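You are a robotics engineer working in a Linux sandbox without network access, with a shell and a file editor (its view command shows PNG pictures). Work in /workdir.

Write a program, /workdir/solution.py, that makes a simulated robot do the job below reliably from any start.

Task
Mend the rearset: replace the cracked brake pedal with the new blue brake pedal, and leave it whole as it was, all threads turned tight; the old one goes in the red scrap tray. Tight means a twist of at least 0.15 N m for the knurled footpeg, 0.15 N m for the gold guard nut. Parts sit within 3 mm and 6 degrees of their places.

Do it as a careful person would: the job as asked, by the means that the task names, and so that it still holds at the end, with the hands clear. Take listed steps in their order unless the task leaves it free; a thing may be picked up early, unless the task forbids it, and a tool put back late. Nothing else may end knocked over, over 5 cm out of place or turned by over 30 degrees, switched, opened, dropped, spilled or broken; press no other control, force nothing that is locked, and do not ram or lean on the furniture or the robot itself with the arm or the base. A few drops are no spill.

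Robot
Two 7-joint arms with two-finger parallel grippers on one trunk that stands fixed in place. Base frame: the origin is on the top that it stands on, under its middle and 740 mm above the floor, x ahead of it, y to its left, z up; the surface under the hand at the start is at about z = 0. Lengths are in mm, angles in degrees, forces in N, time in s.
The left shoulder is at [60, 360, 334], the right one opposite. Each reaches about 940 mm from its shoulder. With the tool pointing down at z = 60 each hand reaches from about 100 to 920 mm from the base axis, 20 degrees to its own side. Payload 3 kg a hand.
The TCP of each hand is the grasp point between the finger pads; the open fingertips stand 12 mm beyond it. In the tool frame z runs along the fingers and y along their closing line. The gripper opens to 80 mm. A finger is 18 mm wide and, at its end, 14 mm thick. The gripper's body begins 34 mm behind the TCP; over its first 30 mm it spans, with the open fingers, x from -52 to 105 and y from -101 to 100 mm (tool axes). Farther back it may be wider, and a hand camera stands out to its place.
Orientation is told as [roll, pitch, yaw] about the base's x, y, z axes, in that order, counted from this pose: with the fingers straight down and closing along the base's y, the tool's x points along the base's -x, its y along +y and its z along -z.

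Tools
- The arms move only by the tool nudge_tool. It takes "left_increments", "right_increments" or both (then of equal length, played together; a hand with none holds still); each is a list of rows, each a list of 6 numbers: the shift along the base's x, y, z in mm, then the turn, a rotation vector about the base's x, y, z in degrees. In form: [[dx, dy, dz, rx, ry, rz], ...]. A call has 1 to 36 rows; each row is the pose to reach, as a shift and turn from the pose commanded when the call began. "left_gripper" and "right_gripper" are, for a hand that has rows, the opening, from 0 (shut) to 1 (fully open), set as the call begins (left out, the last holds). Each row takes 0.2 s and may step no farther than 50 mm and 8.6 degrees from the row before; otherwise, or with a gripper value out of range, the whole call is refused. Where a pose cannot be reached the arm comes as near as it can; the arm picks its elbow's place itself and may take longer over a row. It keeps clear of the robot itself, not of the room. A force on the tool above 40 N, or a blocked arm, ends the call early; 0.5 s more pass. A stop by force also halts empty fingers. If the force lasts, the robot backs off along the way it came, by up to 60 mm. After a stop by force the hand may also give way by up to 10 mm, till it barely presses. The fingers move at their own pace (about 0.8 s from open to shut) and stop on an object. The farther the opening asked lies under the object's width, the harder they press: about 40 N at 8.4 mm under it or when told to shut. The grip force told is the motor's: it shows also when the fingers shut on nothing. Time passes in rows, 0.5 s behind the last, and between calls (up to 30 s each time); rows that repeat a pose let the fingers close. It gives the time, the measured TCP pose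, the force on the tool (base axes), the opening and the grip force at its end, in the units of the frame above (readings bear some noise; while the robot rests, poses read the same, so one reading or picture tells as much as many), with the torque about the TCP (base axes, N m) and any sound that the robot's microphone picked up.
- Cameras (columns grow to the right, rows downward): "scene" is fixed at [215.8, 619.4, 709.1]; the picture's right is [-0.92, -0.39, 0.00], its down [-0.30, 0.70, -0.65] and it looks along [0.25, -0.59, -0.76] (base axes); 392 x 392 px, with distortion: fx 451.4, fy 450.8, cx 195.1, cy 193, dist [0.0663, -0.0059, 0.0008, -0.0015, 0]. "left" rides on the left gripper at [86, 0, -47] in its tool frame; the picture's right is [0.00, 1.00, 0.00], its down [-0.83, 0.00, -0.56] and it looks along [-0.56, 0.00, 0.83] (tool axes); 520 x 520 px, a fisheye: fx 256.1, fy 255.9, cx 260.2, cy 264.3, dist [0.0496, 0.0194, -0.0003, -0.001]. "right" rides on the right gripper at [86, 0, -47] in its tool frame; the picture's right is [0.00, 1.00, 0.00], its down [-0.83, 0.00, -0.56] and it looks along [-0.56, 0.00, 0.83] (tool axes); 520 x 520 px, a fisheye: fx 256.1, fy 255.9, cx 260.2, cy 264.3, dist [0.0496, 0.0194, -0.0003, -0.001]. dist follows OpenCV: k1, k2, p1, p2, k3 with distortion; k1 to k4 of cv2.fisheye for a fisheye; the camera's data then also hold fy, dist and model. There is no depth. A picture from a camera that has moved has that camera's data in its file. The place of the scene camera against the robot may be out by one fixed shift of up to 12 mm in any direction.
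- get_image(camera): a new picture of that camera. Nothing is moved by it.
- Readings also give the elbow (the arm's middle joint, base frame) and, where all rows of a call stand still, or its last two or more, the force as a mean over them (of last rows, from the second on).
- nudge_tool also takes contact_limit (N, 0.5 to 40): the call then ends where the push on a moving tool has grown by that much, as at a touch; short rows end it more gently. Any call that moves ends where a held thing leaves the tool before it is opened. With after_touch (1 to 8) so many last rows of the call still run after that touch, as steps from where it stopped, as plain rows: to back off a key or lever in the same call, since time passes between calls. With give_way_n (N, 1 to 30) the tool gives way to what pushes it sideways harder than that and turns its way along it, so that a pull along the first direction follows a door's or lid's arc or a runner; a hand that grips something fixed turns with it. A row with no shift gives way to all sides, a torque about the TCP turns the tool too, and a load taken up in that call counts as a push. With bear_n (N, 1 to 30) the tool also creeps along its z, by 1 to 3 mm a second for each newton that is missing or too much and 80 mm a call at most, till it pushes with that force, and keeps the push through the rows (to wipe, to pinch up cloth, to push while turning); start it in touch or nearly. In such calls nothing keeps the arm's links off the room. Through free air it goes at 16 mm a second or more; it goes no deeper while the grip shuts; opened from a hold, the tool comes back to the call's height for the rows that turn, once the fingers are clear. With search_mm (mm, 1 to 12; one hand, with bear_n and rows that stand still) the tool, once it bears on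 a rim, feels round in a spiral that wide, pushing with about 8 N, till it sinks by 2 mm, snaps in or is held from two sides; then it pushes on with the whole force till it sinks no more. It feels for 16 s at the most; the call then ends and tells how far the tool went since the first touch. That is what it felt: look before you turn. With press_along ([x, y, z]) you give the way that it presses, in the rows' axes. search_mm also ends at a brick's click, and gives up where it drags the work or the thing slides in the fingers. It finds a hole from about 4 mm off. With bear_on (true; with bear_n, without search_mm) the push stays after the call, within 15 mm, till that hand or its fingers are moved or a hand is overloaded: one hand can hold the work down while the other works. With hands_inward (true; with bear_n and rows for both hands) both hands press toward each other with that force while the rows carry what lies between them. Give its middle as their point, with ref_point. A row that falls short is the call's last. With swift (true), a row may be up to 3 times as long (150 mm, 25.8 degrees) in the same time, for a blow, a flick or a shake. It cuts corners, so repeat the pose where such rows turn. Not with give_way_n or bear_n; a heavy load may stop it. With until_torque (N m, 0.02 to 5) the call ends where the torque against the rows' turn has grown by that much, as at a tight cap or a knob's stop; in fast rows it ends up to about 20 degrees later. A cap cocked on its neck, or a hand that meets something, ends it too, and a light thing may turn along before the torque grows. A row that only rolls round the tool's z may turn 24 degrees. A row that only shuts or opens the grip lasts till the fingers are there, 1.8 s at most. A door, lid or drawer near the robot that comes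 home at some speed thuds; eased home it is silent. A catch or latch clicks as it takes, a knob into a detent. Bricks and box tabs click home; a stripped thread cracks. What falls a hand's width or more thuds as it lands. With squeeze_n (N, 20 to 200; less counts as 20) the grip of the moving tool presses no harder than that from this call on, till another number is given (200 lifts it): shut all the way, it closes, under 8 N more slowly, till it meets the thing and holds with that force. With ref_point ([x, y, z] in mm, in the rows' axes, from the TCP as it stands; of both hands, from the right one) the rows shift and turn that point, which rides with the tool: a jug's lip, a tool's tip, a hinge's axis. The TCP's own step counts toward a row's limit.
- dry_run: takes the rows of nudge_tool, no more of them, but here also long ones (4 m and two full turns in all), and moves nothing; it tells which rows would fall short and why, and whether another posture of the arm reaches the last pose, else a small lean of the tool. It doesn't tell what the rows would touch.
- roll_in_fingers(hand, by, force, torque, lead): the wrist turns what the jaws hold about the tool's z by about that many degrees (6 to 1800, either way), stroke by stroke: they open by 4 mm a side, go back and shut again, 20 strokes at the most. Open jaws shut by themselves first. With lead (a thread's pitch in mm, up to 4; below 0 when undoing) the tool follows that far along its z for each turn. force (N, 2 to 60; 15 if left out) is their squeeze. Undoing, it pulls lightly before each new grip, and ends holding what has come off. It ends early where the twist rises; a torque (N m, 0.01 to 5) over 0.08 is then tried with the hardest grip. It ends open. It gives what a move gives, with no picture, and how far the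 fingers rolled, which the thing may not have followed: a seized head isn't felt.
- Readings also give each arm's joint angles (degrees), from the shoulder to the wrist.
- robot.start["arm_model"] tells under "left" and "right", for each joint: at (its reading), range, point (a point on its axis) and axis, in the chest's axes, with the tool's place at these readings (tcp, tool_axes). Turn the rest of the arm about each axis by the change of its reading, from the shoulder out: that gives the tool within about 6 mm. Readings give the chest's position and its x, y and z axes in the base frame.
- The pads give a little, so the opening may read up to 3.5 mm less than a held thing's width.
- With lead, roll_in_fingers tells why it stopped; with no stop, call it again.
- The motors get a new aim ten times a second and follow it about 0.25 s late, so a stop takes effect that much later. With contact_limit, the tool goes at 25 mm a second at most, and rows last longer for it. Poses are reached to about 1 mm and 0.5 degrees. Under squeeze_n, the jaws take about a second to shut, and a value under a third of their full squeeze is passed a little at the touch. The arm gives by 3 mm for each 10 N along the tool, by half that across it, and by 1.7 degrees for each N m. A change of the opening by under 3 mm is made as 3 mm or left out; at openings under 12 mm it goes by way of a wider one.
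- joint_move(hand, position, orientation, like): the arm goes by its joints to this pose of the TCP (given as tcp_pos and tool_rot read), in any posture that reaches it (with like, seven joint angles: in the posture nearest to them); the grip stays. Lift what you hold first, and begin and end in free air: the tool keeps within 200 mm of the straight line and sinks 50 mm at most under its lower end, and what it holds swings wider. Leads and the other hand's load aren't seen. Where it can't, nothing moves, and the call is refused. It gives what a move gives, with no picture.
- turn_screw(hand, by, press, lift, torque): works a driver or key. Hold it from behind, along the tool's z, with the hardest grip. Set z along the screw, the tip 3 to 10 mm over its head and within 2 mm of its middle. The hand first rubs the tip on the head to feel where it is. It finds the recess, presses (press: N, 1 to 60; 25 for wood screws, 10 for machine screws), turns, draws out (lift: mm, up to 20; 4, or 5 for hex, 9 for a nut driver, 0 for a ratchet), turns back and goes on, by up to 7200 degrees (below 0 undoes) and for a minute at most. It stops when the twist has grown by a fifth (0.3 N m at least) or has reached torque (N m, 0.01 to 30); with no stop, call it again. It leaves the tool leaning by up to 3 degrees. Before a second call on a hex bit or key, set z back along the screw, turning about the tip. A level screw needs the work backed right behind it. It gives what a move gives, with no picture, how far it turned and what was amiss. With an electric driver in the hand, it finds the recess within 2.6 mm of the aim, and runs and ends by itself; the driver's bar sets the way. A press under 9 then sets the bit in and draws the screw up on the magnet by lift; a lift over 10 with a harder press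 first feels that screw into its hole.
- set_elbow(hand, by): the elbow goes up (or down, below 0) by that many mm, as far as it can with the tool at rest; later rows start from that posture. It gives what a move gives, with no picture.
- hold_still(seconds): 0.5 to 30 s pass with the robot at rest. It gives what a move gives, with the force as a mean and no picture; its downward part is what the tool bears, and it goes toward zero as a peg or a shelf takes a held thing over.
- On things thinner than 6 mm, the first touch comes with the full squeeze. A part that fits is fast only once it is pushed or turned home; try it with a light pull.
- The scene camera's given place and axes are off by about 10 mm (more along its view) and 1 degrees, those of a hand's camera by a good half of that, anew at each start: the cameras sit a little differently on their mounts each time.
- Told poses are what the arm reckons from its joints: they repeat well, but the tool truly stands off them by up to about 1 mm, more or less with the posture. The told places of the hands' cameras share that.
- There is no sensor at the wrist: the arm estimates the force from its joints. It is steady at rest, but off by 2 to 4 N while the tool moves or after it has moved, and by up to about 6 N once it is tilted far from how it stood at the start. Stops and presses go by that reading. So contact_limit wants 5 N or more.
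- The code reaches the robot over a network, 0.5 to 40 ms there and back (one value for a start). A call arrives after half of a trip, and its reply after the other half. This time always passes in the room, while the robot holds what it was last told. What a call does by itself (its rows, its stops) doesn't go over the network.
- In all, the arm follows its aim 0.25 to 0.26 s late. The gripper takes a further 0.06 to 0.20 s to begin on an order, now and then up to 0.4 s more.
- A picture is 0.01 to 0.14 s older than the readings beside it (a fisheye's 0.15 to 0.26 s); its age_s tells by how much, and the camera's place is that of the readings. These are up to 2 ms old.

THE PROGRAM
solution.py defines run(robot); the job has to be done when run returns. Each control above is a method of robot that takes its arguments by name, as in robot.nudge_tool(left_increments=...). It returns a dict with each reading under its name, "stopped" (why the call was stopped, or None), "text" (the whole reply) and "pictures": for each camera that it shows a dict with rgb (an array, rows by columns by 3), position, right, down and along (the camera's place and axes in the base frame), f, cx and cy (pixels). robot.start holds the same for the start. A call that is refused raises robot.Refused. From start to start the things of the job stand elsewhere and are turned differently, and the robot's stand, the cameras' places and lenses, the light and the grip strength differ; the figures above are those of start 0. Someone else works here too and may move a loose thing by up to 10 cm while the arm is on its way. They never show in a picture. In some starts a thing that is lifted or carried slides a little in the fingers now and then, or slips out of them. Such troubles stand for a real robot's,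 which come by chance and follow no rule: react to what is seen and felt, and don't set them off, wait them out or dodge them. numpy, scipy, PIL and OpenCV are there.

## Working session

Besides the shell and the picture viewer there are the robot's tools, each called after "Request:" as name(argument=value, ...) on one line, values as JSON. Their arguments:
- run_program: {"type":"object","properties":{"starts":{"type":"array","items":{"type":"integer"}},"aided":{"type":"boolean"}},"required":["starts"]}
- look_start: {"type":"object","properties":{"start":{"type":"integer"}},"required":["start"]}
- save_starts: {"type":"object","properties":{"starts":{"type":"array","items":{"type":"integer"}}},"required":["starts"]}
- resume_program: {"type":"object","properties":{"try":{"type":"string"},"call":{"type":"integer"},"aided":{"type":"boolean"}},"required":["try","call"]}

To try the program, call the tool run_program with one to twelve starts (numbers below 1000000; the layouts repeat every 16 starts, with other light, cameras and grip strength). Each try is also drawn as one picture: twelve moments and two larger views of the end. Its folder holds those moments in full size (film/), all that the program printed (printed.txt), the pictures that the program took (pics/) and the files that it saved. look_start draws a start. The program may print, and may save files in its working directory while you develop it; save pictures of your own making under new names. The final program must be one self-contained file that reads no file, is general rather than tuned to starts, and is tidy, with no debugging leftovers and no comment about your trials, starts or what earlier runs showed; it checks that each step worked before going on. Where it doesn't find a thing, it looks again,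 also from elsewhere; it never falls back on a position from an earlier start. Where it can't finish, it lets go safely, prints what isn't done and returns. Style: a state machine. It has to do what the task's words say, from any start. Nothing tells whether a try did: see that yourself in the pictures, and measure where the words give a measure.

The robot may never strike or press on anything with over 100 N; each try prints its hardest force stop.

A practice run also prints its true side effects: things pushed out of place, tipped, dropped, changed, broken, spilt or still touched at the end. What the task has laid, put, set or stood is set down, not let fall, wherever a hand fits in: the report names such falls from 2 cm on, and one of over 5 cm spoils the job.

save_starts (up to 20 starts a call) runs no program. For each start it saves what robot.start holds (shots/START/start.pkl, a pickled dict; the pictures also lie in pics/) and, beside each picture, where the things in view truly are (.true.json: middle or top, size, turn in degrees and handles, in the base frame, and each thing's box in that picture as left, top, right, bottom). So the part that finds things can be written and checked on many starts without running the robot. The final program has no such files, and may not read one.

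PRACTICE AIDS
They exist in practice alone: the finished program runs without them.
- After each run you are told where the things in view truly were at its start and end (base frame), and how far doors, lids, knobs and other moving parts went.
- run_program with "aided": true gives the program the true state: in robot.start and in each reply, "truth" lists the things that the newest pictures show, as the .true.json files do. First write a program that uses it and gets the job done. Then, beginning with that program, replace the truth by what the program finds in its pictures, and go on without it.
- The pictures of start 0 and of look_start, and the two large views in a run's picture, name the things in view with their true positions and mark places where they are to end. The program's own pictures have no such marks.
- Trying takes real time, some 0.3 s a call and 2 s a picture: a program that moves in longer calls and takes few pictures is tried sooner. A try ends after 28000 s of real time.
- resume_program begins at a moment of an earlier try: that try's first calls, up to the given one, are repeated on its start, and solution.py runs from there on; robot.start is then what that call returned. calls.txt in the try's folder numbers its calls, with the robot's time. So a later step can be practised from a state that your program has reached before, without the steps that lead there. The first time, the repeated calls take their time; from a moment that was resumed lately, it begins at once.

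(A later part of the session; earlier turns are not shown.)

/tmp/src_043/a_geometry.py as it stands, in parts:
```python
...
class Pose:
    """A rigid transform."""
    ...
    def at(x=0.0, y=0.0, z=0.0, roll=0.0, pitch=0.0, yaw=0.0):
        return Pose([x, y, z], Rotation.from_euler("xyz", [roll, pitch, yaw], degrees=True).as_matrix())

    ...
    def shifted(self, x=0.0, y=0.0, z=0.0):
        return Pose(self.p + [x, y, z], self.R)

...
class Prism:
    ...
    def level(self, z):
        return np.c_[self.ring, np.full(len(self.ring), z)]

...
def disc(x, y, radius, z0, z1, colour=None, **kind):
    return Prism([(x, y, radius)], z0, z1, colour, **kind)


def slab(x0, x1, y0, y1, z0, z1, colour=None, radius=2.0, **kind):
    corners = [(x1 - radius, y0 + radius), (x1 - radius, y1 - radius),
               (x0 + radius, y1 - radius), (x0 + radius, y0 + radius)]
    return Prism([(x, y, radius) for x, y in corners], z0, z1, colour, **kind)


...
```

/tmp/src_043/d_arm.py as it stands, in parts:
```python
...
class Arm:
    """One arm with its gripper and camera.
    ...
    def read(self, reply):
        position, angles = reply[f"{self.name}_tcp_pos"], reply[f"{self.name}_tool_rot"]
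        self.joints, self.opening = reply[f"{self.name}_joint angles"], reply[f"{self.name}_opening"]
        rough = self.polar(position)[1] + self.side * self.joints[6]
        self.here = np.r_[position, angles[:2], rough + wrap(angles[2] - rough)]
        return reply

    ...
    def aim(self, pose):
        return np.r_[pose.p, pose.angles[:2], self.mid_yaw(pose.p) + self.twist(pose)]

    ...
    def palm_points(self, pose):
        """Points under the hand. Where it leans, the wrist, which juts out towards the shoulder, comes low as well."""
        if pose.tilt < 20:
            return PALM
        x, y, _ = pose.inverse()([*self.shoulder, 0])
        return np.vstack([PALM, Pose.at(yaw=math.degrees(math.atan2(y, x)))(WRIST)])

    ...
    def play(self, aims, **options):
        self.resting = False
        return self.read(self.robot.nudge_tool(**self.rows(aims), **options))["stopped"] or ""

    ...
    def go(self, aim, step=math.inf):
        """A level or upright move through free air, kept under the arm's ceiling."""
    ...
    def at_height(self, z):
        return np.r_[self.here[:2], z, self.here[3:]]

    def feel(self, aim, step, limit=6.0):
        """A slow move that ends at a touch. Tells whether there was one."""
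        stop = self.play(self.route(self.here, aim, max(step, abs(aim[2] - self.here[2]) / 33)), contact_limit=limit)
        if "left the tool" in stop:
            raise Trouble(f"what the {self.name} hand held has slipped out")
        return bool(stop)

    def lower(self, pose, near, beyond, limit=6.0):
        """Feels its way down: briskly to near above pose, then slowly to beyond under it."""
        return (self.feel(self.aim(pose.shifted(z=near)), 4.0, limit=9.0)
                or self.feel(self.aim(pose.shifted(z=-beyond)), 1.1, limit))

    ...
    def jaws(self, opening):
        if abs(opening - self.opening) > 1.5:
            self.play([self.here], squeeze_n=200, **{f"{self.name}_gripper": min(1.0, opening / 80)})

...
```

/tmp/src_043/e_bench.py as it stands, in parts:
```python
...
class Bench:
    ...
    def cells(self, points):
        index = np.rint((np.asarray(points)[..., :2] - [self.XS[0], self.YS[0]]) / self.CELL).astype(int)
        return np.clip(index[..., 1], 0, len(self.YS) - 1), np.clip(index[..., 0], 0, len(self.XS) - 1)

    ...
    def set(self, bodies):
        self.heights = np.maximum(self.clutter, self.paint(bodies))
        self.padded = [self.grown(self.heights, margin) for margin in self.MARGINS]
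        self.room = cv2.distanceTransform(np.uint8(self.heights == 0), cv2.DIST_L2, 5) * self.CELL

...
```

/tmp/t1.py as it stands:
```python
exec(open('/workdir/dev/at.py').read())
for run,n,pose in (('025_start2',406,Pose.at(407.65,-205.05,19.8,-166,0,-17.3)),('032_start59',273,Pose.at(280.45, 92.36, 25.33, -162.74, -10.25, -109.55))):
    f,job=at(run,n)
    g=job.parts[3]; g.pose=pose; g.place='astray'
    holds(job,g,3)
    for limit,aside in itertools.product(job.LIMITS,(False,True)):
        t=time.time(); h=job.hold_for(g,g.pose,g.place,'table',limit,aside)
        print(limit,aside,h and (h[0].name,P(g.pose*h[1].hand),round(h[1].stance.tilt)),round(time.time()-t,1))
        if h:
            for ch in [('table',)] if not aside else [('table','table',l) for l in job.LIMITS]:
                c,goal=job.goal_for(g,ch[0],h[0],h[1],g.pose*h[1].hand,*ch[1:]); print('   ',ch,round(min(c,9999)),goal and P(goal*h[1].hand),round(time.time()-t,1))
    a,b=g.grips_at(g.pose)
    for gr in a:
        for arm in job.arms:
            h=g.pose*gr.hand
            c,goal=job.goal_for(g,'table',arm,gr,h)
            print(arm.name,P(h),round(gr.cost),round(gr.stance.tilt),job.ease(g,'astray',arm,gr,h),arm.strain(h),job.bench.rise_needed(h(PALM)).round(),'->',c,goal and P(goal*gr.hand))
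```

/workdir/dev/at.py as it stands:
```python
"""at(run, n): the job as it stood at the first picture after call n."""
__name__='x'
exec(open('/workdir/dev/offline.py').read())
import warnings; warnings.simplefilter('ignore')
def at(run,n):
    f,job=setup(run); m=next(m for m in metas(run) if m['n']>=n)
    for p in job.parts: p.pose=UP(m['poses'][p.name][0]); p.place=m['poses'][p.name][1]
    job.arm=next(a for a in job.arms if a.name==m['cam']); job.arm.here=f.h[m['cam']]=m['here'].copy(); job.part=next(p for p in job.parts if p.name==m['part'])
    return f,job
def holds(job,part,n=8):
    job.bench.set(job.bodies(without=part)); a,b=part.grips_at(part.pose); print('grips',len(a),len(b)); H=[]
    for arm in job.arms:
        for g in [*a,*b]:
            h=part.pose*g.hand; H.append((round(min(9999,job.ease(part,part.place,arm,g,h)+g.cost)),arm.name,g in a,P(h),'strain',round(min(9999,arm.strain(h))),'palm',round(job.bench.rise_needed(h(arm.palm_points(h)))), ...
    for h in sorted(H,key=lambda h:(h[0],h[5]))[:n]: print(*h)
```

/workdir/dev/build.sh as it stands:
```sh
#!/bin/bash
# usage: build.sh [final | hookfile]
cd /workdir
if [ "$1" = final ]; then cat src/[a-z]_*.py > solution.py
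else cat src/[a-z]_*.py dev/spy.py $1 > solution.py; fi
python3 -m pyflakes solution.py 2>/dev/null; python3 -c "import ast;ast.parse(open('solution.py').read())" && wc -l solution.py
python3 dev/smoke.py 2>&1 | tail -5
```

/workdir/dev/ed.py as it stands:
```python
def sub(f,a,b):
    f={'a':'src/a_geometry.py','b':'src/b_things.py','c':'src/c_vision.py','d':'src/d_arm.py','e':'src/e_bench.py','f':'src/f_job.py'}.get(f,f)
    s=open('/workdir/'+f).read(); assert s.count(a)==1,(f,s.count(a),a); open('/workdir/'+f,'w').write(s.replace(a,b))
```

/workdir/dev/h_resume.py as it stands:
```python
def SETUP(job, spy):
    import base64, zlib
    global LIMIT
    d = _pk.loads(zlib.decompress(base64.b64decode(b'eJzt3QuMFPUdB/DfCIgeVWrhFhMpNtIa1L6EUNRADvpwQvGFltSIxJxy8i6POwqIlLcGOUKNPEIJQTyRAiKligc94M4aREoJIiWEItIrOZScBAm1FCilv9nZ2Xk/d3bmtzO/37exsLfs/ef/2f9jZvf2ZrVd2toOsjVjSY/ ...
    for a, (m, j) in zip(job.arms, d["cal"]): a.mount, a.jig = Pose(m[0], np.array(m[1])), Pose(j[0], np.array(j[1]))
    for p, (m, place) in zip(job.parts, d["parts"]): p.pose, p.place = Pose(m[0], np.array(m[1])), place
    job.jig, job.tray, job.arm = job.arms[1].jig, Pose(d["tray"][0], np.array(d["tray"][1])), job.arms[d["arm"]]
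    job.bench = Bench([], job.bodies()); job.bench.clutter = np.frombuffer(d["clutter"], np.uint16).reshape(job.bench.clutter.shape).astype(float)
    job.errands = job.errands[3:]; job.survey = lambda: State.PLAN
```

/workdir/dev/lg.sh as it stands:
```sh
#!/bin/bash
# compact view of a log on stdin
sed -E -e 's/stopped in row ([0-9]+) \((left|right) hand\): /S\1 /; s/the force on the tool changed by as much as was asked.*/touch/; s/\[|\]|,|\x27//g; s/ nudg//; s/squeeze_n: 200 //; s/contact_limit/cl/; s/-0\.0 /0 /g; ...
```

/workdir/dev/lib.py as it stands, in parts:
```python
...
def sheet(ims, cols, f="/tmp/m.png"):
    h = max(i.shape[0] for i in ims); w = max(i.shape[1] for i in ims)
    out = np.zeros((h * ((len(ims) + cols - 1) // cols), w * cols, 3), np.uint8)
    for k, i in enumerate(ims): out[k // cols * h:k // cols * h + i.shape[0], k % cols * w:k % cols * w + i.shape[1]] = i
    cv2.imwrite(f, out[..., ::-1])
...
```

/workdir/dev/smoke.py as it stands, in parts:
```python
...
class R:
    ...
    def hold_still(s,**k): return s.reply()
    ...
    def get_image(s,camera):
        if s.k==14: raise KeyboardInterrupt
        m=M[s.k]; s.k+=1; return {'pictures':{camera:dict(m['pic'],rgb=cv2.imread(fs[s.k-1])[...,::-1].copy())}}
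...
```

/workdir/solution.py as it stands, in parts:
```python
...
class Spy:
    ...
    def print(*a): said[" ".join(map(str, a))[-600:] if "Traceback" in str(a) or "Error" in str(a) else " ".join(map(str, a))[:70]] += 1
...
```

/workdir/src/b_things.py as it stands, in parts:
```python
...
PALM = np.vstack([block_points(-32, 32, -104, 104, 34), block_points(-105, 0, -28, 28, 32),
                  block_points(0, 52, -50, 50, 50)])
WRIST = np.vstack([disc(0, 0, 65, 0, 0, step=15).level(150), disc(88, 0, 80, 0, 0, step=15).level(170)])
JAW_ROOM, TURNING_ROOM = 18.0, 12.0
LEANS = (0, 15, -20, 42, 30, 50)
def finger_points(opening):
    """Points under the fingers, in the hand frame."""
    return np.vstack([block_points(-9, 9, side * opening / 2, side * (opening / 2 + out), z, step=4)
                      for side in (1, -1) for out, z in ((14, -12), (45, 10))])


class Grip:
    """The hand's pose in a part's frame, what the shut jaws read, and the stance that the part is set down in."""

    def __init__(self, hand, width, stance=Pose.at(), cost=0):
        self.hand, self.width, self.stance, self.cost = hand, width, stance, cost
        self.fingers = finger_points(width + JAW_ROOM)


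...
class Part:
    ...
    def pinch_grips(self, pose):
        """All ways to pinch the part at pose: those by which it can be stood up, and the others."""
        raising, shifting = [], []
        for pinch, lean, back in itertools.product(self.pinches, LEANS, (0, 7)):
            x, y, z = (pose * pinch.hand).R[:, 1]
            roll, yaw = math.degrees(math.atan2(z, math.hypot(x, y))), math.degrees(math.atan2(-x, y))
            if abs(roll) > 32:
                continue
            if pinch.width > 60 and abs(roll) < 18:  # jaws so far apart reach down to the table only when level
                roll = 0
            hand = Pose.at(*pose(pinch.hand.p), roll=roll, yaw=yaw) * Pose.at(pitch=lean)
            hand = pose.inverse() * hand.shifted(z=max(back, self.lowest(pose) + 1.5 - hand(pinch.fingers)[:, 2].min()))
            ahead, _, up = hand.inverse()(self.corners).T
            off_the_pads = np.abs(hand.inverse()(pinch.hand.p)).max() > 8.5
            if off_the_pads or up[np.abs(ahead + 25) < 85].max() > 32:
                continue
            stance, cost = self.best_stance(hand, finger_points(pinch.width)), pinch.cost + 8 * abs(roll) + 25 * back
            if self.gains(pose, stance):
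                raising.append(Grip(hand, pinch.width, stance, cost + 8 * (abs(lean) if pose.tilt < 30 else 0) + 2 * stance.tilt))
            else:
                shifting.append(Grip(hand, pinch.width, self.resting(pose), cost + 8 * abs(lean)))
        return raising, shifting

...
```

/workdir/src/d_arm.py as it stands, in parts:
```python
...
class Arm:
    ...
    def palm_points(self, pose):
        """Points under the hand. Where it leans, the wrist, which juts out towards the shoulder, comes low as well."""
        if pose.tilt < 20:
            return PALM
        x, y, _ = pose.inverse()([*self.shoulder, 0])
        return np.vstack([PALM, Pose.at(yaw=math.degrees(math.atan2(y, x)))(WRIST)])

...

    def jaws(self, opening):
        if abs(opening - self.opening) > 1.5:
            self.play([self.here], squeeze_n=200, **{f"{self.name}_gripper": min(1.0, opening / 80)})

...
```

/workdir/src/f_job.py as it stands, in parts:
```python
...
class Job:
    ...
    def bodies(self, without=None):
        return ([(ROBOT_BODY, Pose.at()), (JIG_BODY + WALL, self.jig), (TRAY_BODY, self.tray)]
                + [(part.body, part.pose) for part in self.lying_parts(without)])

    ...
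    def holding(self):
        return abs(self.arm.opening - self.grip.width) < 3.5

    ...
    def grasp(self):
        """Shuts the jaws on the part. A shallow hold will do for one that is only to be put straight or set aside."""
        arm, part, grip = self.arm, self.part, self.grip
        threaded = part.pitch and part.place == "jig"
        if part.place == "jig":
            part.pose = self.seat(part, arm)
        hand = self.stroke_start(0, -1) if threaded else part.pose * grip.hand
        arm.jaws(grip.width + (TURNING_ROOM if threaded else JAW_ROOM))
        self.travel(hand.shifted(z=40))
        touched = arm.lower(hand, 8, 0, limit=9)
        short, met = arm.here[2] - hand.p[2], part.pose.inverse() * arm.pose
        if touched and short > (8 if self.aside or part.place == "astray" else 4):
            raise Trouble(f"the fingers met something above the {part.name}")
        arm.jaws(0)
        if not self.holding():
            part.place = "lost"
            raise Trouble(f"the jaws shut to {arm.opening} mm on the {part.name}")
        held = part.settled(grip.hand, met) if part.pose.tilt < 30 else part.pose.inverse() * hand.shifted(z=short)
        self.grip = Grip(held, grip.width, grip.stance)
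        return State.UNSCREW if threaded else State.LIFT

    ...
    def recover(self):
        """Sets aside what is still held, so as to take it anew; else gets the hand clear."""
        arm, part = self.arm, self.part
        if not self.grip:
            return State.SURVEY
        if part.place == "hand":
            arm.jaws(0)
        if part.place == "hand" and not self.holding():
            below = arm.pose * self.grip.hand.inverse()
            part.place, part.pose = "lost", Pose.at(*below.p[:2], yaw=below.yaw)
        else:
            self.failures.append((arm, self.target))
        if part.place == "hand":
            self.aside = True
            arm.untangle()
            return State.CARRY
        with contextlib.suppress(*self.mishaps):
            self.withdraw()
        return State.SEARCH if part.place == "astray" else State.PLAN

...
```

```bash
cd /workdir && awk '/^VERIFY/{p=1} p' runs/044_start2/log.txt | awk '/^GRASP/{p=1} p' | head -48 | dev/lg.sh 170
```

```text
GRASP heel guard t=769
 34 770 R 1x0 0 0 0 0 0 {gripper: 1} -> 571.4 -303.7 84.3 0.1 0 103.2 F -1 -3 -0.4 op 80 j -12 21 17 134 -14 26 -87 
 35 771 R 3x0 0 81.7 0 0 0 -> 571 -303.5 165.9 0 0 103.2 F -2 -3 1.2 op 80 j -15 10 21 134 -6 37 -93 
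 36 776 R 22x0.4 -0.2 0.1 0 0 -152.7 -> 571.4 -303.3 165.5 0.5 0.1 -49.7 F 0.1 -2.9 -0.7 op 80 j 0 9 6 135 -1 36 57 
 37 778 R 4x2.7 -43.7 0.5 -15.6 -12.6 0.1 -> 574.8 -347.2 166.1 -0.3 -20 -49.6 F -0.1 -2.4 1 op 80 j 6 7 -4 140 -38 25 86 
 38 779 R 4x-0.7 0.2 -110.8 0.2 -0.2 0.2 -> 573.5 -346.9 55.7 0 -20.3 -49.4 F -0.2 -2.4 1.1 op 80 j 11 25 -11 135 -56 13 105 
 39 781 R 9x0.6 -0.1 -32.4 0.2 0.2 -0.1 {cl: 9} -> 573.8 -347.2 22.7 0.2 -19.9 -49.5 F -1.5 -2.8 1.9 op 80 j 13 30 -14 133 -60 9 110 
 40 783 R 7x0.3 0.2 -7.4 -0.2 0.1 -0.1 {cl: 9} -> 574.6 -347.3 15.5 0.2 -19.9 -49.5 F 0.6 -2.3 1.2 op 80 j 14 32 -15 132 -61 8 111 
 41 784 R 1x0 0 0 0 0 0 {gripper: 0} -> 574.6 -347.1 15.4 -0.2 -19.9 -49.4 F 0.1 -2.6 1.7 op 71.9 j 13 32 -15 132 -60 9 110 
 = right heel guard astray pose 560.97 -313.85 19.8 -166 0 12.22 grip 5.8 35.12 -4.33 172.22 32.15 58.28 goal 561 -314.49 20.35 -166 0 12.61 table cpu 0.1
 T heel 578 -333 5 12 tilt 166 -14 24 inhand -11.5 11.8 -6.8 61.4
LIFT heel guard t=784
 42 786 R 3x0 0 12 0 0 0 {cl: 15} -> 574 -347.5 27.6 -0.2 -19.9 -49.5 F -0.5 -2.3 2.6 op 71.9 j 12 30 -14 133 -59 10 108 
 T heel 578 -333 17 12 tilt 166 -1 36 inhand -11.5 12.5 -7.1 61.5
CARRY heel guard t=786
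 43 787 R 3x0 0 79.8 0 0 0 -> 574.3 -347 107.7 -0.3 -19.8 -49.4 F 1.8 -1.2 -0.9 op 35 j 7 16 -7 138 -47 19 94 S3 the held thing left the tool; the commanded pose is now t
TROUBLE the right arm S3 the held thing left the tool
 T heel 645 -376 9 -1 tilt 164 -13 32 inhand 30.6 35.4 -115.7 48.4
RECOVER heel guard t=787
 44 788 R 1x0 0 0 0 0 0 {gripper: 0} -> 574.3 -347.1 107.7 -0.3 -19.8 -49.4 F 1.7 -1.2 -0.8 op 0 j 7 16 -7 138 -47 19 94 
 45 789 R 1x0 0 0 0 0 0 {gripper: 1} -> 574.3 -347.1 107.6 -0.3 -19.8 -49.4 F 1.9 -1.2 -0.9 op 80 j 7 16 -7 138 -47 19 94 
 46 791 R 4x0 0 45 0 0 0 -> 574 -347.3 152.9 -0.3 -19.8 -49.4 F 1 -3.1 1.1 op 80 j 6 9 -4 140 -40 24 87 
 T heel 644 -377 5 0 tilt 166 -14 23 inhand 14. 34.7 -162. 49.4
PLAN heel guard t=791
 = right heel guard lost pose 561.22 -314 0 0 0 12.22 grip 5.8 35.12 -4.33 172.22 32.15 58.28 goal 517.37 -331.78 75.11 -73.73 28.25 -163.92 table cpu 0
SEARCH heel guard t=791
 47 792 R 3x0 0 49.1 0 0 0 -> 573.8 -347.4 201.6 -0.3 -19.8 -49.4 F -0.7 -2.7 -1.3 op 80 j 6 2 -3 140 -33 30 80 
 48 795 R 11x24.6 59 0.4 9.1 18.2 47.1 -> 599 -288.3 201.7 0 -0.1 -1.9 F -0.8 -4.3 0.9 op 80 j 3 9 5 128 -1 43 10 
 49 796 R 2x-0.6 -0.1 -36.7 0 0.1 0 -> 597.9 -288.3 165.2 0 -0.2 -1.9 F -1.7 -3.1 1.3 op 80 j 3 13 4 129 -2 38 11 
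 51 PIC right
 52 798 R 3x0 0 59.7 0 0 0 -> 597.6 -288.4 225.5 0 -0.2 -2 F 0 -1.9 -1.6 op 80 j 3 7 5 127 -1 46 10 
 53 802 R 16x-38.5 29.5 -0.5 -0.2 0.1 110.1 -> 559.4 -258.9 224.8 -0.3 0.3 108.2 F 0.2 -2.7 -1.2 op 80 j 1 2 11 134 -1 44 -96 
 54 802 R 2x-0.3 0 -29.8 0.2 0.4 -0.1 -> 558.7 -258.7 194.8 0.2 0.1 108.2 F -1.3 -1.8 -0.1 op 80 j 1 5 11 134 -2 41 -96 
 56 PIC right
 = right heel guard astray pose 630.96 -354.99 19.8 -166 0 0.05 grip 5.8 35.12 -4.33 172.22 32.15 58.28 goal 517.37 -331.78 75.11 -73.73 28.25 -163.92 table cpu 0.5
 T heel 644 -377 5 0 tilt 166 -14 23 inhand -138.7 -44.7 -190. -108.2
PLAN heel guard t=803
 = right heel guard astray pose 630.96 -354.99 19.8 -166 0 0.05 grip 5.8 35.12 -4.33 172.22 32.15 58.28 aside goal 517.37 -331.78 75.11 -73.73 28.25 -163.92 table cpu 0
SHOVE heel guard t=803
 57 805 R 1x0 0 0 0 0 0 {gripper: 0} -> 558.7 -258.7 194.8 0.2 0.1 108.2 F -1.3 -1.6 -0.2 op 0 j 1 5 11 134 -2 41 -96 
 58 810 R 23x0 0 1.6 -0.2 -0.2 -160.9 -> 559.1 -259 195.8 0 -0.1 -52.6 F -0.6 -3.7 -0.6 op 0 j 8 5 3 135 0 40 64 
 59 811 R 2x-0.4 0.3 0.6 0.1 0.1 -7.4 -> 559.3 -258.6 197.4 0 -0.1 -60 F 0.3 -3.8 -0.7 op 0 j 9 5 3 135 0 40 72 
 60 813 R 5x20.9 -140.9 -1 -17.2 -10 0 -> 579.9 -399.8 196.5 0.3 -19.8 -60 F -1.2 -2.2 0.9 op 0 j 4 4 -7 138 -33 30 85 
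 61 814 R 5x0.3 0.3 -137 -0.3 0.1 -0.1 -> 580.2 -398.8 58.6 -0.3 -20.2 -59.9 F 0 -2.8 0 op 0 j 8 25 -13 134 -48 15 103 
 62 817 R 8x0 -0.7 -31.1 0.3 -0.1 0 {cl: 9} -> 579.8 -399.8 27.5 0.1 -19.7 -60.1 F -1.5 -1.2 0.6 op 0 j 10 30 -16 132 -51 11 106 
 63 820 R 13x0.4 0.3 -14 -0.3 -0.1 0.1 {cl: 6} -> 580.6 -399.4 14.2 -0.2 -20.1 -60 F -1.5 -2.7 2.9 op 0 j 14 33 -20 132 -48 9 106 
 64 822 R 10x35.3 12.9 0 0 0 0 {cl: 10} -> 615.9 -387.1 14.2 -0.2 -20.1 -60 F -0.6 -1.2 -0.2 op 0 j 11 36 -15 126 -43 13 102 
 65 824 R 4x0 0 45 0 0 0 -> 616 -386.1 59.3 -0.2 -20.1 -60 F -0.5 -3.9 -0.1 op 0 j 10 28 -13 128 -41 18 98 
```

```bash
cd /workdir && grep -n " 78[2-4]\." runs/044_start2/calls.txt; cat > dev/x_flip.py <<'EOF'

def run(robot):
    np.set_printoptions(suppress=True)
    arm = Arm(robot, "right")
    def tell(tag):
        r = robot.hold_still(seconds=0.5)
        print(tag, r["right_tcp_pos"], r["right_tool_rot"], r["right_force"], r["right_opening"], r["right_gripper_force"], np.round(r["right_joint angles"]))
    def truth(cam="right"):
        r = robot.get_image(camera=cam)
        for t in r.get("truth", []):
            if "centre" in t and "heel" in t["name"]: print("   ", t["centre"], t["yaw"], t["tilt"], t["foot_top_z"]); break
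    t = arm.feel(arm.at_height(10), 1.0); tell(f"low {t}")
    arm.play([arm.here], squeeze_n=20, right_gripper=0); tell("shut"); truth()
    arm.feel(arm.at_height(30), 4, limit=15); tell("up")
    arm.go(arm.at_height(170)); tell("high"); truth()
    end = Pose.at(545, -325, 42, pitch=72, yaw=105)
    arm.go(arm.aim(end.shifted(z=128))); tell("turned"); truth()
    arm.go(arm.aim(end.shifted(z=32)))
    t = arm.lower(end, 6, 10); tell(f"down {t}"); truth()
    arm.jaws(80); tell("open"); truth()
    arm.go(arm.at_height(arm.here[2] + 45), step=15); tell("clear"); truth()
EOF
cat src/a_geometry.py src/b_things.py src/c_vision.py src/d_arm.py dev/x_flip.py > solution.py
```

```text
442:442 783.0 s nudge_tool
443:443 784.4 s nudge_tool
```

Request:
resume_program(try="044_start2", call=442, aided=true)

```text
start 2: the program ran to its end; ended at 810 s after 24 calls; force stops 0; side effects: none; picture: runs/045_start2/film.png
truly, at the start (base frame, mm): blue brake pedal middle [314.0, -302.0, 23.0], turned 114.0 degrees; heel guard middle [286.0, 1.0, 64.0], turned -85.0 degrees; knurled footpeg middle [263.0, -52.0, 87.0], turned -85.0 degrees; gold guard nut middle [302.0, 26.0, 66.0], turned -85.0 degrees; gold guard nut middle [313.0, -23.0, 66.0], turned -85.0 degrees; cracked brake pedal middle [262.0, -91.0, 53.0], turned -85.0 degrees; red scrap tray top [301.0, 193.0, 4.0], turned -85.0 degrees; awning silicone spray can middle [700.0, -494.0, 107.0], turned -85.0 degrees; rearset leaflet middle [606.0, 44.0, 133.0], turned -76.0 degrees; awning degreaser can middle [613.0, 462.0, 107.0], turned -85.0 degrees; awning copper paste tin middle [581.0, -510.0, 34.0], turned -85.0 degrees; steel drip pan middle [526.0, -510.0, 10.0], turned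 -85.0 degrees
truly, at the end (base frame, mm): blue brake pedal middle [314.0, -302.0, 23.0], turned 114.0 degrees; heel guard middle [541.0, -310.0, 10.0], turned 180.0 degrees; gold guard nut middle [441.0, -310.0, 8.0], turned 153.0 degrees; gold guard nut middle [401.0, -11.0, 8.0], turned -22.0 degrees; cracked brake pedal middle [262.0, -91.0, 53.0], turned -84.0 degrees; red scrap tray top [301.0, 193.0, 4.0], turned -85.0 degrees; awning copper paste tin middle [581.0, -510.0, 34.0], turned -85.0 degrees; steel drip pan middle [526.0, -510.0, 10.0], turned -85.0 degrees; awning silicone spray can middle [700.0, -494.0, 107.0], turned -85.0 degrees; rearset leaflet middle [606.0, 44.0, 133.0], turned -76.0 degrees; awning degreaser can middle [613.0, 462.0, 107.0], turned -85.0 degrees
low True [574.6, -347.2, 14.4] [0.0, -19.9, -49.5] [-0.1, -3.8, 0.7] 80.0 0.1 [ 14.  32. -15. 132. -61.   9. 111.]
shut [574.6, -347.2, 14.5] [0.0, -19.9, -49.5] [-0.2, -4.1, 0.4] 72.4 18.1 [ 14.  32. -15. 132. -60.   9. 111.]
    [578.0, -333.0, 5.0] 12.0 166 [-14.0, 24.0]
up [574.2, -347.4, 29.4] [-0.1, -19.9, -49.5] [-1.1, -1.5, 0.2] 72.4 17.5 [ 12.  29. -14. 133. -59.  10. 108.]
high [574.4, -347.1, 170.3] [-0.1, -19.9, -49.5] [1.4, -3.3, -0.6] 72.4 17.6 [  6.   7.  -4. 140. -38.  25.  85.]
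    [578.0, -332.0, 161.0] 12.0 166 [142.0, 179.0]
turned [545.6, -324.6, 170.4] [0.0, 71.7, 105.2] [-0.1, -1.3, 1.0] 72.4 17.3 [ 16.  20.  10. 131. -74.  82. -28.]
    [536.0, -338.0, 180.0] -164.0 77 [125.0, 235.0]
down True [544.5, -325.7, 68.2] [0.6, 72.2, 105.7] [0.0, -2.1, 1.2] 72.4 17.7 [ 16.  36.  10. 125. -78.  81. -19.]
    [535.0, -339.0, 78.0] -164.0 76 [23.0, 133.0]
open [544.5, -325.7, 68.2] [0.6, 72.2, 105.7] [-0.1, -1.9, 0.9] 80.0 0.1 [ 16.  36.  10. 125. -78.  81. -19.]
    [541.0, -310.0, 10.0] 180.0 0 [0.0, 19.0]
clear [544.5, -325.1, 113.4] [0.6, 72.2, 105.7] [0.1, 0.3, 0.0] 80.0 0.2 [ 15.  29.  10. 128. -77.  82. -23.]
    [541.0, -310.0, 10.0] 180.0 0 [0.0, 19.0]
```

```bash
cd /workdir && python3 - <<'EOF'
exec(open('dev/ed.py').read())
sub('b', """WRIST = np.vstack([disc(0, 0, 65, 0, 0, step=15).level(150), disc(88, 0, 80, 0, 0, step=15).level(170)])
""", """WRIST = np.vstack([disc(x, 0, radius, 0, 0, step=15).level(z + back)
                   for x, radius, z in ((0, 65, 150), (88, 80, 170)) for back in (0, 45, 90)])
""")
sub('b', '''    """The hand's pose in a part's frame, what the shut jaws read, and the stance that the part is set down in."""
''', '''    """The hand's pose in a part's frame, what the shut jaws read, and the stance that the part is set down in.

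    A wide grip spans a plate and has only its thin edge between the fingertips. So the hand
    stays level, goes right down to the table and squeezes gently.
    """
''')
sub('b', "        self.fingers = finger_points(width + JAW_ROOM)\n", "        self.fingers, self.wide = finger_points(min(80, width + JAW_ROOM)), width > 60\n")
sub('b', """            if pinch.width > 60 and abs(roll) < 18:  # jaws so far apart reach down to the table only when level
                roll = 0
""", """            roll = 0 if pinch.wide and abs(roll) < 18 else roll
""")
sub('d', """    def jaws(self, opening):
        if abs(opening - self.opening) > 1.5:
            self.play([self.here], squeeze_n=200, **""", """    def jaws(self, opening, gently=False):
        if abs(opening - self.opening) > 1.5:
            self.play([self.here], squeeze_n=20 if gently else 200, **""")
sub('f', "        touched = arm.lower(hand, 8, 0, limit=9)\n", "        touched = arm.lower(hand, 8, 3 if grip.wide else 0, limit=9)\n")
sub('f', """        arm.jaws(0)
        if not self.holding():
            part.place = "lost"
""", """        arm.jaws(0, gently=grip.wide)
        if not self.holding():
            part.place = "lost"
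""")
sub('f', """        if part.place == "hand":
            arm.jaws(0)
""", """        if part.place == "hand":
            arm.jaws(0, gently=self.grip.wide)
""")
EOF
python3 /tmp/t1.py | grep -v "^    ('" | sed -n '5p;6p;11,14p'; sed -i 's/spy.t + 200/spy.t + 130/' dev/h_resume.py; dev/build.sh dev/h_resume.py
```

```text
320 False None 0.0
320 True ('right', '([ 402.74 -240.31   14.87] [  0.    15.   -79.03])', 166) 0.1
right ([ 402.74 -240.31   15.31] [  0.   -20.   -79.03]) 151 76 inf 59.21724801073918 11.0 -> 1161.364584800327 ([ 529.97 -374.26   41.6 ] [  0.  72. 105.])
left ([ 402.74 -240.31   15.31] [  0.   -20.   -79.03]) 151 76 inf 0 11.0 -> 1544.5321645449071 ([ 442.22 -224.44   41.6 ] [   0.   72. -150.])
right ([ 402.74 -240.31   15.98] [  0.   -20.   -79.03]) 326 76 inf 59.21724801073918 10.0 -> 1161.3528161728377 ([ 529.8  -373.61   41.58] [  0.  72. 105.])
left ([ 402.74 -240.31   15.98] [  0.   -20.   -79.03]) 326 76 inf 0 10.0 -> 1547.2380320048687 ([ 441.64 -224.77   41.58] [   0.   72. -150.])
1608 solution.py
smoke ok
```

Request:
resume_program(try="025_start2", call=402, aided=true)

```text
start 2: the program ran to its end; ended at 849 s after 76 calls; force stops 0; side effects: rs worn is still touched; picture: runs/046_start2/film.png
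truly, at the start (base frame, mm): blue brake pedal middle [314.0, -302.0, 23.0], turned 114.0 degrees; heel guard middle [286.0, 1.0, 64.0], turned -85.0 degrees; knurled footpeg middle [263.0, -52.0, 87.0], turned -85.0 degrees; gold guard nut middle [302.0, 26.0, 66.0], turned -85.0 degrees; gold guard nut middle [313.0, -23.0, 66.0], turned -85.0 degrees; cracked brake pedal middle [262.0, -91.0, 53.0], turned -85.0 degrees; red scrap tray top [301.0, 193.0, 4.0], turned -85.0 degrees; awning silicone spray can middle [700.0, -494.0, 107.0], turned -85.0 degrees; rearset leaflet middle [606.0, 44.0, 133.0], turned -76.0 degrees; awning degreaser can middle [613.0, 462.0, 107.0], turned -85.0 degrees; awning copper paste tin middle [581.0, -510.0, 34.0], turned -85.0 degrees; steel drip pan middle [526.0, -510.0, 10.0], turned -85.0 degrees
truly, at the end (base frame, mm): blue brake pedal middle [314.0, -302.0, 23.0], turned 114.0 degrees; heel guard middle [572.0, -399.0, 5.0], turned -131.0 degrees; knurled footpeg middle [482.0, -150.0, 40.0], turned 17.0 degrees; gold guard nut middle [441.0, -310.0, 8.0], turned 153.0 degrees; gold guard nut middle [401.0, -11.0, 8.0], turned -22.0 degrees; cracked brake pedal middle [301.0, 192.0, 55.0], turned -174.0 degrees; red scrap tray top [301.0, 193.0, 4.0], turned -85.0 degrees; red scrap tray middle [301.0, 193.0, 15.0], turned -85.0 degrees; steel drip pan middle [439.0, 446.0, 10.0], turned -85.0 degrees; rearset leaflet middle [606.0, 44.0, 133.0], turned -76.0 degrees; awning degreaser can middle [613.0, 462.0, 107.0], turned -85.0 degrees
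dev stop
```

```bash
cd /workdir && awk '/^VERIFY/{p=1} p' runs/046_start2/log.txt | awk '/^CARRY/{p=1} p' | head -34 | dev/lg.sh 170; cat > /tmp/t2.py <<'EOF'
exec(open('/workdir/dev/at.py').read())
f,job=at('025_start2',406); g=job.parts[3]
h=Pose.at(529.97,-374.26,41.6,0,72,105); f.paths=list(h(job.arms[0].palm_points(h)))
print([ (t['name'],t['centre'],t['size']) for t in f.things])
ex=[([slab(-t['size'][0]/2,t['size'][0]/2,-t['size'][1]/2,t['size'][1]/2,0,1)],Pose.at(*t['centre'][:2],yaw=t['yaw']),(255,0,0)) for t in f.things]
job.bench.set(job.bodies())
im=cv2.applyColorMap(np.uint8(np.clip(np.sqrt(job.bench.padded[0]/280)*255,0,255)),cv2.COLORMAP_VIRIDIS)[...,::-1]
im=cv2.resize(im,None,fx=2.5,fy=2.5,interpolation=cv2.INTER_NEAREST).copy()
px=lambda p:np.int32(np.round((np.asarray(p)[...,:2]-[-100,-850])/2+1))
for body,pose,col in ex:
    for pr in body: cv2.polylines(im,[px(pose(pr.level(0)))],True,col,1)
for p in f.paths: cv2.circle(im,tuple(px(p).tolist()),0,(255,255,255),-1)
sheet([im.transpose(1,0,2)[::-1,::-1]],1)
print(job.bench.heights[job.bench.cells(np.array([[581,y] for y in range(-440,-560,-10)]))].round())
EOF
python3 /tmp/t2.py
```

```text
CARRY heel guard t=787
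 44 789 R 5x0 0 136.4 0 0 0 -> 574 -348.2 160.6 -0.1 -20 -49.3 F 0.4 -1.2 -1.4 op 72.5 j 6 8 -5 140 -39 24 86 
 45 792 R 15x-314 348.2 0 14 14.3 10.2 -> 259.9 0.5 160.7 -0.4 0.1 -39 F -0.6 -3.1 1.3 op 72.5 j 36 -5 26 154 4 31 97 
 46 797 R 21x0.1 -0.5 -0.1 0.5 0.2 144 -> 260.1 0.1 160.4 0.1 0 104.8 F -0.4 -2.6 -1.8 op 72.5 j 44 -5 18 154 3 31 -46 
 47 800 R 14x270.1 -375.3 0.2 -69.6 -18.6 0.2 -> 530.7 -375.8 160.8 0.8 71.8 105.7 F 0.2 -2 0.9 op 72.5 j 26 18 -6 137 -76 74 -27 
 48 802 R 4x-0.5 0.6 -87.2 -0.1 -0.3 0.1 -> 529.7 -374.8 73.7 -0.8 72.1 104 F 0.4 -1 0.6 op 72.5 j 26 32 -6 132 -78 72 -18 
 = right heel guard hand pose 560.91 -314.59 19.8 -166 0 12.33 grip 5.8 35.41 -3.16 172.22 32.15 58.28 goal 517.37 -371.78 75.11 -73.73 28.25 -163.92 table cpu 0.2
 T heel 520 -387 83 -164 tilt 76 28 139 inhand -11.8 12.4 -6. 92
LAY heel guard t=802
 49 804 R 7x0.5 -0.4 -26.1 0 0.3 0.2 {cl: 9} -> 533.4 -374.1 51.1 -1.1 71.9 104.1 F -1.3 -2.2 0.1 op 72.5 j 25 35 -6 130 -79 71 -16 {the right wrist leant on something up
 50 805 R 18x-3.2 -1.1 -19.5 -0.2 0.3 -0.1 {cl: 6} -> 534.6 -373.2 51.4 -2 71.8 103.3 F -1.1 -0.4 0.7 op 72.5 j 25 35 -6 130 -79 71 -16 S3 the arm was blocked (hand on so
 51 806 R 11x-4.4 -2 -9.8 -0.3 0.6 -0.2 {cl: 10} -> 536.1 -373.2 51.3 -3.7 71.7 101.6 F -1.1 -1.7 -1.1 op 72.5 j 25 35 -6 129 -79 71 -15 S7 the arm was blocked (hand on s
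 T heel 526 -386 61 -164 tilt 77 5 116 inhand -12.5 12.9 -6.1 94.4
RELEASE heel guard t=806
 52 807 R 1x0 0 0 0 0 0 {gripper: 1} -> 536.5 -373.4 51.1 -4.1 71.7 101.3 F 0.6 -2.3 2.4 op 80 j 25 35 -6 129 -79 70 -15 {the right wrist leant on something up t: hardest
 53 809 R 4x0 0 45 0 0 0 -> 535.6 -373.9 95 -3.7 71.7 101.6 F -1.6 -1.9 0.6 op 80 j 26 28 -6 133 -78 72 -19 {the right wrist leant on something up t: hardest press of bas
 T heel 571 -400 6 -131 tilt 166 -14 26 inhand 74.2 -25.6 -60.8 127.4
VERIFY heel guard t=809
 = right heel guard table pose 517.37 -371.78 75.11 -73.73 28.25 -163.92 grip 5.8 35.41 -3.16 172.22 32.15 58.28 goal 517.37 -371.78 75.11 -73.73 28.25 -163.92 table cpu 
 T heel 571 -400 6 -131 tilt 166 -14 26 inhand 74.2 -25.6 -60.8 127.4
SEARCH heel guard t=809
 54 810 R 2x0 0 16.2 0 0 0 -> 535.6 -373.7 111.7 -3.7 71.7 101.7 F -0.6 -1.2 0.5 op 80 j 26 26 -6 134 -78 72 -21 {hardest press of base trunk or arm so f: 46 N}
 55 813 R 12x-18.5 16 -0.5 70.3 14.6 -6.7 -> 517.4 -356.8 111 0 0.2 96.7 F 0.1 -3.3 1.1 op 80 j -7 10 7 146 -3 25 -94 {hardest press of base trunk or arm so f: 46 N}
 56 814 R 2x-0.3 -0.9 -27 0.2 0 -0.1 -> 517 -358.8 84 0.1 -0.3 96.7 F -1.7 -2.1 0 op 80 j -7 14 7 145 -4 21 -94 {hardest press of base trunk or arm so f: 46 N}
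 58 PIC right
 59 817 R 7x0 0 214.9 0 0 0 -> 516.7 -358.3 299.6 0.1 -0.3 96.6 F -1.4 -2 -0.7 op 80 j -8 -13 7 138 2 55 -98 {hardest press of base trunk or arm so f: 46 N}
 60 820 R 16x33 -36.1 -0.5 -0.3 0.2 -110 -> 549.8 -394.9 298.3 0.2 0.2 -13.3 F -0.4 -3.5 1.6 op 80 j -17 -8 13 132 2 55 8 {hardest press of base trunk or arm so f: 46 N}
 62 PIC right
 = right heel guard table pose 547.21 -401.15 0 0 0 -48.98 grip 5.8 35.41 -3.16 172.22 32.15 58.28 goal 517.37 -371.78 75.11 -73.73 28.25 -163.92 table cpu 0.9
 T heel 572 -399 5 -131 tilt 166 -14 23 inhand 23.1 -0. -293.4 -117.8
PLAN heel guard t=821
 = right cracked pedal jig pose 263.39 -51.76 31 0 0 -84.75 grip 0 0 14 0 0 172 goal 517.37 -371.78 75.11 -73.73 28.25 -163.92 table cpu 0.1
SIGHT cracked pedal t=821
 63 827 R 20x-209.6 579.4 0 -0.2 -0.1 0 -> 340 184.6 298.4 -0.1 0.1 -13.4 F -1.4 -4.2 1.2 op 80 j 23 17 43 107 -13 62 85 {hardest press of base trunk or arm so f: 46 N}
[('rearset leaflet', [606.0, 44.0, 133.0], [420.0, 193.0, 265.0]), ('awning degreaser can', [613.0, 462.0, 107.0], [66.0, 66.0, 205.0]), ('steel drip pan', [439.0, 446.0, 10.0], [150.0, 480.0, 20.0]), ('awning copper paste tin', [581.0, -510.0, 34.0], [82.0, 82.0, 60.0]), ('awning silicone spray can', [700.0, -494.0, 107.0], [66.0, 66.0, 205.0]), ('steel drip pan', [526.0, -510.0, 10.0], [150.0, 480.0, 20.0])]
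[ 22.  22.  22. 110. 190. 280. 280. 280. 280. 280. 280. 280.]
```

View /tmp/m.png

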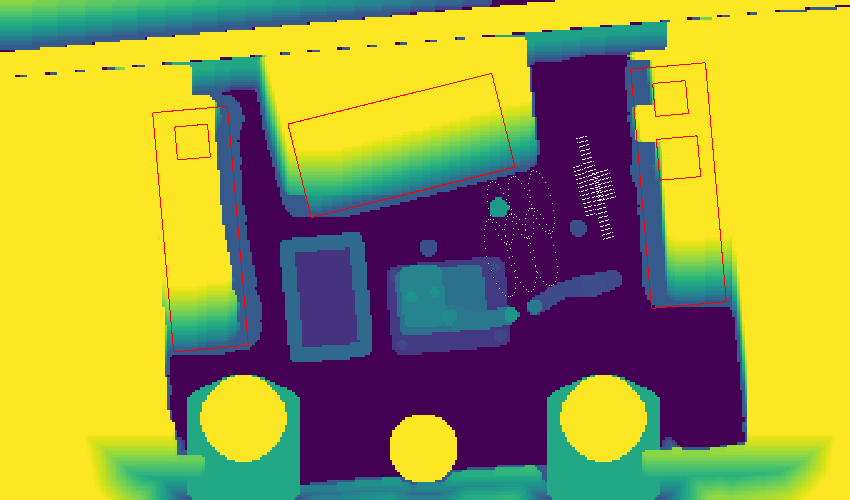

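```bash
cd /workdir && python3 - <<'EOF'
exec(open('dev/ed.py').read())
sub('b', """WRIST = np.vstack([disc(x, 0, radius, 0, 0, step=15).level(z + back)
                   for x, radius, z in ((0, 65, 150), (88, 80, 170)) for back in (0, 45, 90)])
""", """WRIST = np.vstack([disc(x, 0, radius, 0, 0, step=15).level(z) for x, radius, z0, z1
                   in ((0, 45, 60, 150), (0, 65, 150, 270), (88, 80, 170, 270)) for z in range(z0, z1, 20)])
""")
EOF
python3 /tmp/t1.py | grep -v "^    ('" | sed -n '5p;6p;11,14p'; dev/build.sh dev/h_resume.py
```

```text
320 False None 0.0
320 True ('right', '([ 402.74 -240.31   14.87] [  0.    15.   -79.03])', 166) 0.1
right ([ 402.74 -240.31   15.31] [  0.   -20.   -79.03]) 151 76 inf 59.21724801073918 11.0 -> 1846.2587922652651 ([ 368.64 -226.51   41.6 ] [ -0.  72. -15.])
left ([ 402.74 -240.31   15.31] [  0.   -20.   -79.03]) 151 76 inf 0 11.0 -> 1448.0345406158049 ([ 421.38 -229.23   41.6 ] [   0.   72. -135.])
right ([ 402.74 -240.31   15.98] [  0.   -20.   -79.03]) 326 76 inf 59.21724801073918 10.0 -> 1846.3530132759104 ([ 369.29 -226.68   41.58] [ -0.  72. -15.])
left ([ 402.74 -240.31   15.98] [  0.   -20.   -79.03]) 326 76 inf 0 10.0 -> 1450.048319345784 ([ 420.91 -229.71   41.58] [   0.   72. -135.])
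1608 solution.py
smoke ok
```

Request:
resume_program(try="025_start2", call=402, aided=true)

```text
start 2: the program ran to its end; ended at 848 s after 80 calls; force stops 0; side effects: rs worn is still touched; picture: runs/047_start2/film.png
truly, at the start (base frame, mm): blue brake pedal middle [314.0, -302.0, 23.0], turned 114.0 degrees; heel guard middle [286.0, 1.0, 64.0], turned -85.0 degrees; knurled footpeg middle [263.0, -52.0, 87.0], turned -85.0 degrees; gold guard nut middle [302.0, 26.0, 66.0], turned -85.0 degrees; gold guard nut middle [313.0, -23.0, 66.0], turned -85.0 degrees; cracked brake pedal middle [262.0, -91.0, 53.0], turned -85.0 degrees; red scrap tray top [301.0, 193.0, 4.0], turned -85.0 degrees; awning silicone spray can middle [700.0, -494.0, 107.0], turned -85.0 degrees; rearset leaflet middle [606.0, 44.0, 133.0], turned -76.0 degrees; awning degreaser can middle [613.0, 462.0, 107.0], turned -85.0 degrees; awning copper paste tin middle [581.0, -510.0, 34.0], turned -85.0 degrees; steel drip pan middle [526.0, -510.0, 10.0], turned -85.0 degrees
truly, at the end (base frame, mm): blue brake pedal middle [314.0, -302.0, 23.0], turned 114.0 degrees; heel guard middle [390.0, -235.0, 10.0], turned 62.0 degrees; knurled footpeg middle [482.0, -150.0, 40.0], turned 14.0 degrees; gold guard nut middle [441.0, -310.0, 8.0], turned 153.0 degrees; gold guard nut middle [401.0, -11.0, 8.0], turned -22.0 degrees; cracked brake pedal middle [301.0, 192.0, 27.0], turned -174.0 degrees; red scrap tray top [301.0, 193.0, 4.0], turned -85.0 degrees; red scrap tray middle [301.0, 193.0, 15.0], turned -85.0 degrees; steel drip pan middle [439.0, 446.0, 10.0], turned -85.0 degrees; rearset leaflet middle [606.0, 44.0, 133.0], turned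 -76.0 degrees; awning degreaser can middle [613.0, 462.0, 107.0], turned -85.0 degrees
lay: heel guard doesn't come down on table | dev stop
```

```bash
cd /workdir && awk '/^VERIFY/{p=1} p' runs/047_start2/log.txt | awk '/^CARRY/{p=1} p' | head -36 | grep -v "^   = " | dev/lg.sh 170
```

```text
CARRY heel guard t=787
 43 788 R 3x0 0 80.2 0 0 0 -> 574.4 -347.5 104.2 -0.1 -20.3 -49.3 F -1.2 -3 0.6 op 72.5 j 13 17 -12 139 -46 17 94 
 44 792 R 18x-206.7 121.3 0.3 49.8 79 26.4 -> 367.9 -226.3 104.9 0 72.3 -15.1 F -2.6 -2.9 -0.8 op 72.5 j -14 34 23 124 15 92 19 
 45 793 R 2x-0.2 0.1 -31.3 -0.1 -0.3 0.1 -> 367.8 -226.7 73.1 0.2 71.8 -14.9 F -2.7 -2.7 -2.4 op 72.5 j -13 38 22 123 14 89 19 
 T heel 362 -213 83 76 tilt 76 27 138 inhand -12.3 11.7 -5.6 90.9
LAY heel guard t=793
 46 795 R 7x-0.1 0.5 -25.5 0 0.2 0.1 {cl: 9} -> 367.6 -226.3 68.4 2.4 71.2 -12.7 F -4.5 -3.5 -0.7 op 72.5 j -13 38 22 123 13 88 18 S4 touch
 47 796 R 27x0.1 0.1 -26.8 -0.5 1 0 {cl: 10} -> 368.1 -226.2 66.5 5.1 70.9 -10.1 F -4.1 -3.6 -2 op 72.5 j -14 38 22 123 13 87 17 S5 touch
TROUBLE the heel guard doesnt come down on the table
 T heel 362 -212 76 76 tilt 77 21 131 inhand -11.8 12.4 -6. 86.1
RECOVER heel guard t=796
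 48 797 R 1x0 0 0 0 0 0 {squeeze_n: 20 gripper: 0} -> 368 -226.2 66.6 5 70.9 -10.2 F -4 -3.6 -2.3 op 72.5 j -14 38 22 123 13 87 17 
 T heel 362 -212 76 76 tilt 77 21 131 inhand -11.6 12.4 -6. 86.2
CARRY heel guard t=797
 49 799 R 2x0 0 10.3 0 0 0 -> 367.5 -226.1 76.7 5 70.9 -10.2 F -3.3 -1.3 -2.1 op 72.5 j -14 37 22 124 14 88 17 
 50 800 R 3x0.2 -0.1 0.2 -1.3 1.4 -0.1 -> 368.6 -226.2 77.1 -0.2 72.1 -15.1 F -1.9 -3.1 -1.8 op 72.5 j -13 38 22 123 14 89 19 
 51 801 R 2x-0.9 0 -3.5 0 -0.1 -0.1 -> 367.4 -226.3 73.7 -0.2 72.1 -15.1 F -2.4 -3.9 -0.5 op 72.5 j -13 38 22 123 14 89 19 
 T heel 362 -212 83 76 tilt 76 28 138 inhand -11.6 12.4 -5.6 91.1
LAY heel guard t=801
 52 802 R 7x0.3 0.1 -26.1 0 -0.1 -0.1 {cl: 9} -> 368 -225.9 68.2 2.3 71.2 -12.6 F -2 -2 -1.1 op 72.5 j -13 38 22 123 13 88 18 S4 touch
 53 804 R 27x-0.3 -0.3 -26.6 -0.5 0.9 -0.2 {cl: 10} -> 367.7 -226.1 67.2 4 71.1 -11 F -3.4 -3.2 1.3 op 72.5 j -13 38 22 123 13 87 17 S5 touch
 T heel 362 -212 77 76 tilt 77 22 131 inhand -12. 12.4 -5.5 87
RELEASE heel guard t=804
 54 805 R 1x0 0 0 0 0 0 {gripper: 1} -> 367.7 -226.1 67.1 4.2 71 -10.8 F -2.3 -2.1 -0.2 op 80 j -13 38 22 123 13 87 17 
 55 806 R 4x0 0 45 0 0 0 -> 367.3 -225.7 111.9 4.2 71 -10.9 F -2.9 -3.1 -2.2 op 80 j -14 32 23 125 15 92 18 
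 T heel 390 -235 10 62 tilt 0 0 19 inhand 104.2 -5.6 -10.1 72.9
VERIFY heel guard t=806
 T heel 390 -235 10 62 tilt 0 0 19 inhand 104.2 -5.6 -10.1 72.9
SEARCH heel guard t=806
 56 810 R 15x23.4 22.4 0 -0.4 -71.8 26.1 -> 391.2 -203.6 112.2 0.2 0.2 16.3 F -1.2 -2.9 -0.7 op 80 j -5 -2 31 162 4 20 6 
 57 811 R 2x-0.5 0.3 -28.2 -0.1 -0.2 -0.1 -> 390.9 -203.3 84 -0.5 -0.1 16.3 F 0.7 -2.8 0.7 op 80 j -6 5 29 162 -11 14 17 
 59 PIC right
 60 813 R 2x0 0 23.8 0 0 0 -> 390.5 -203.9 107 -0.4 -0.1 16.3 F -0.4 -2.4 1.9 op 80 j -7 -1 32 162 1 19 9 
```

```bash
cd /workdir && python3 - <<'EOF'
exec(open('dev/ed.py').read())
sub('b', """WRIST = np.vstack([disc(x, 0, radius""", """HAND = np.vstack([PALM + [0, 0, z] for z in range(0, 80, 22)])
WRIST = np.vstack([disc(x, 0, radius""")
sub('d', "        return np.vstack([PALM, Pose.at(", "        return np.vstack([HAND, Pose.at(")
sub('d', '''"""Points under the hand. Where it leans, the wrist, which juts out towards the shoulder, comes low as well."""''', '''"""Points under the hand. Where it leans, its side and the wrist, which juts out to the shoulder, come low too."""''')
EOF
python3 /tmp/t1.py | grep -v "^    ('" | sed -n '5p;6p;11,14p'; dev/build.sh dev/h_resume.py
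```

```text
320 False None 0.0
320 True ('right', '([ 402.74 -240.31   14.87] [  0.    15.   -79.03])', 166) 0.1
right ([ 402.74 -240.31   15.31] [  0.   -20.   -79.03]) 151 76 inf 59.21724801073918 11.0 -> 3402.2440280677047 ([ 212.62 -363.71   41.6 ] [ 0. 72.  0.])
left ([ 402.74 -240.31   15.31] [  0.   -20.   -79.03]) 151 76 inf 0 11.0 -> 1544.5321645449071 ([ 442.22 -224.44   41.6 ] [   0.   72. -150.])
right ([ 402.74 -240.31   15.98] [  0.   -20.   -79.03]) 326 76 inf 59.21724801073918 10.0 -> 3399.555176303843 ([ 213.29 -363.71   41.58] [ 0. 72.  0.])
left ([ 402.74 -240.31   15.98] [  0.   -20.   -79.03]) 326 76 inf 0 10.0 -> 1547.2380320048687 ([ 441.64 -224.77   41.58] [   0.   72. -150.])
1609 solution.py
smoke ok
```

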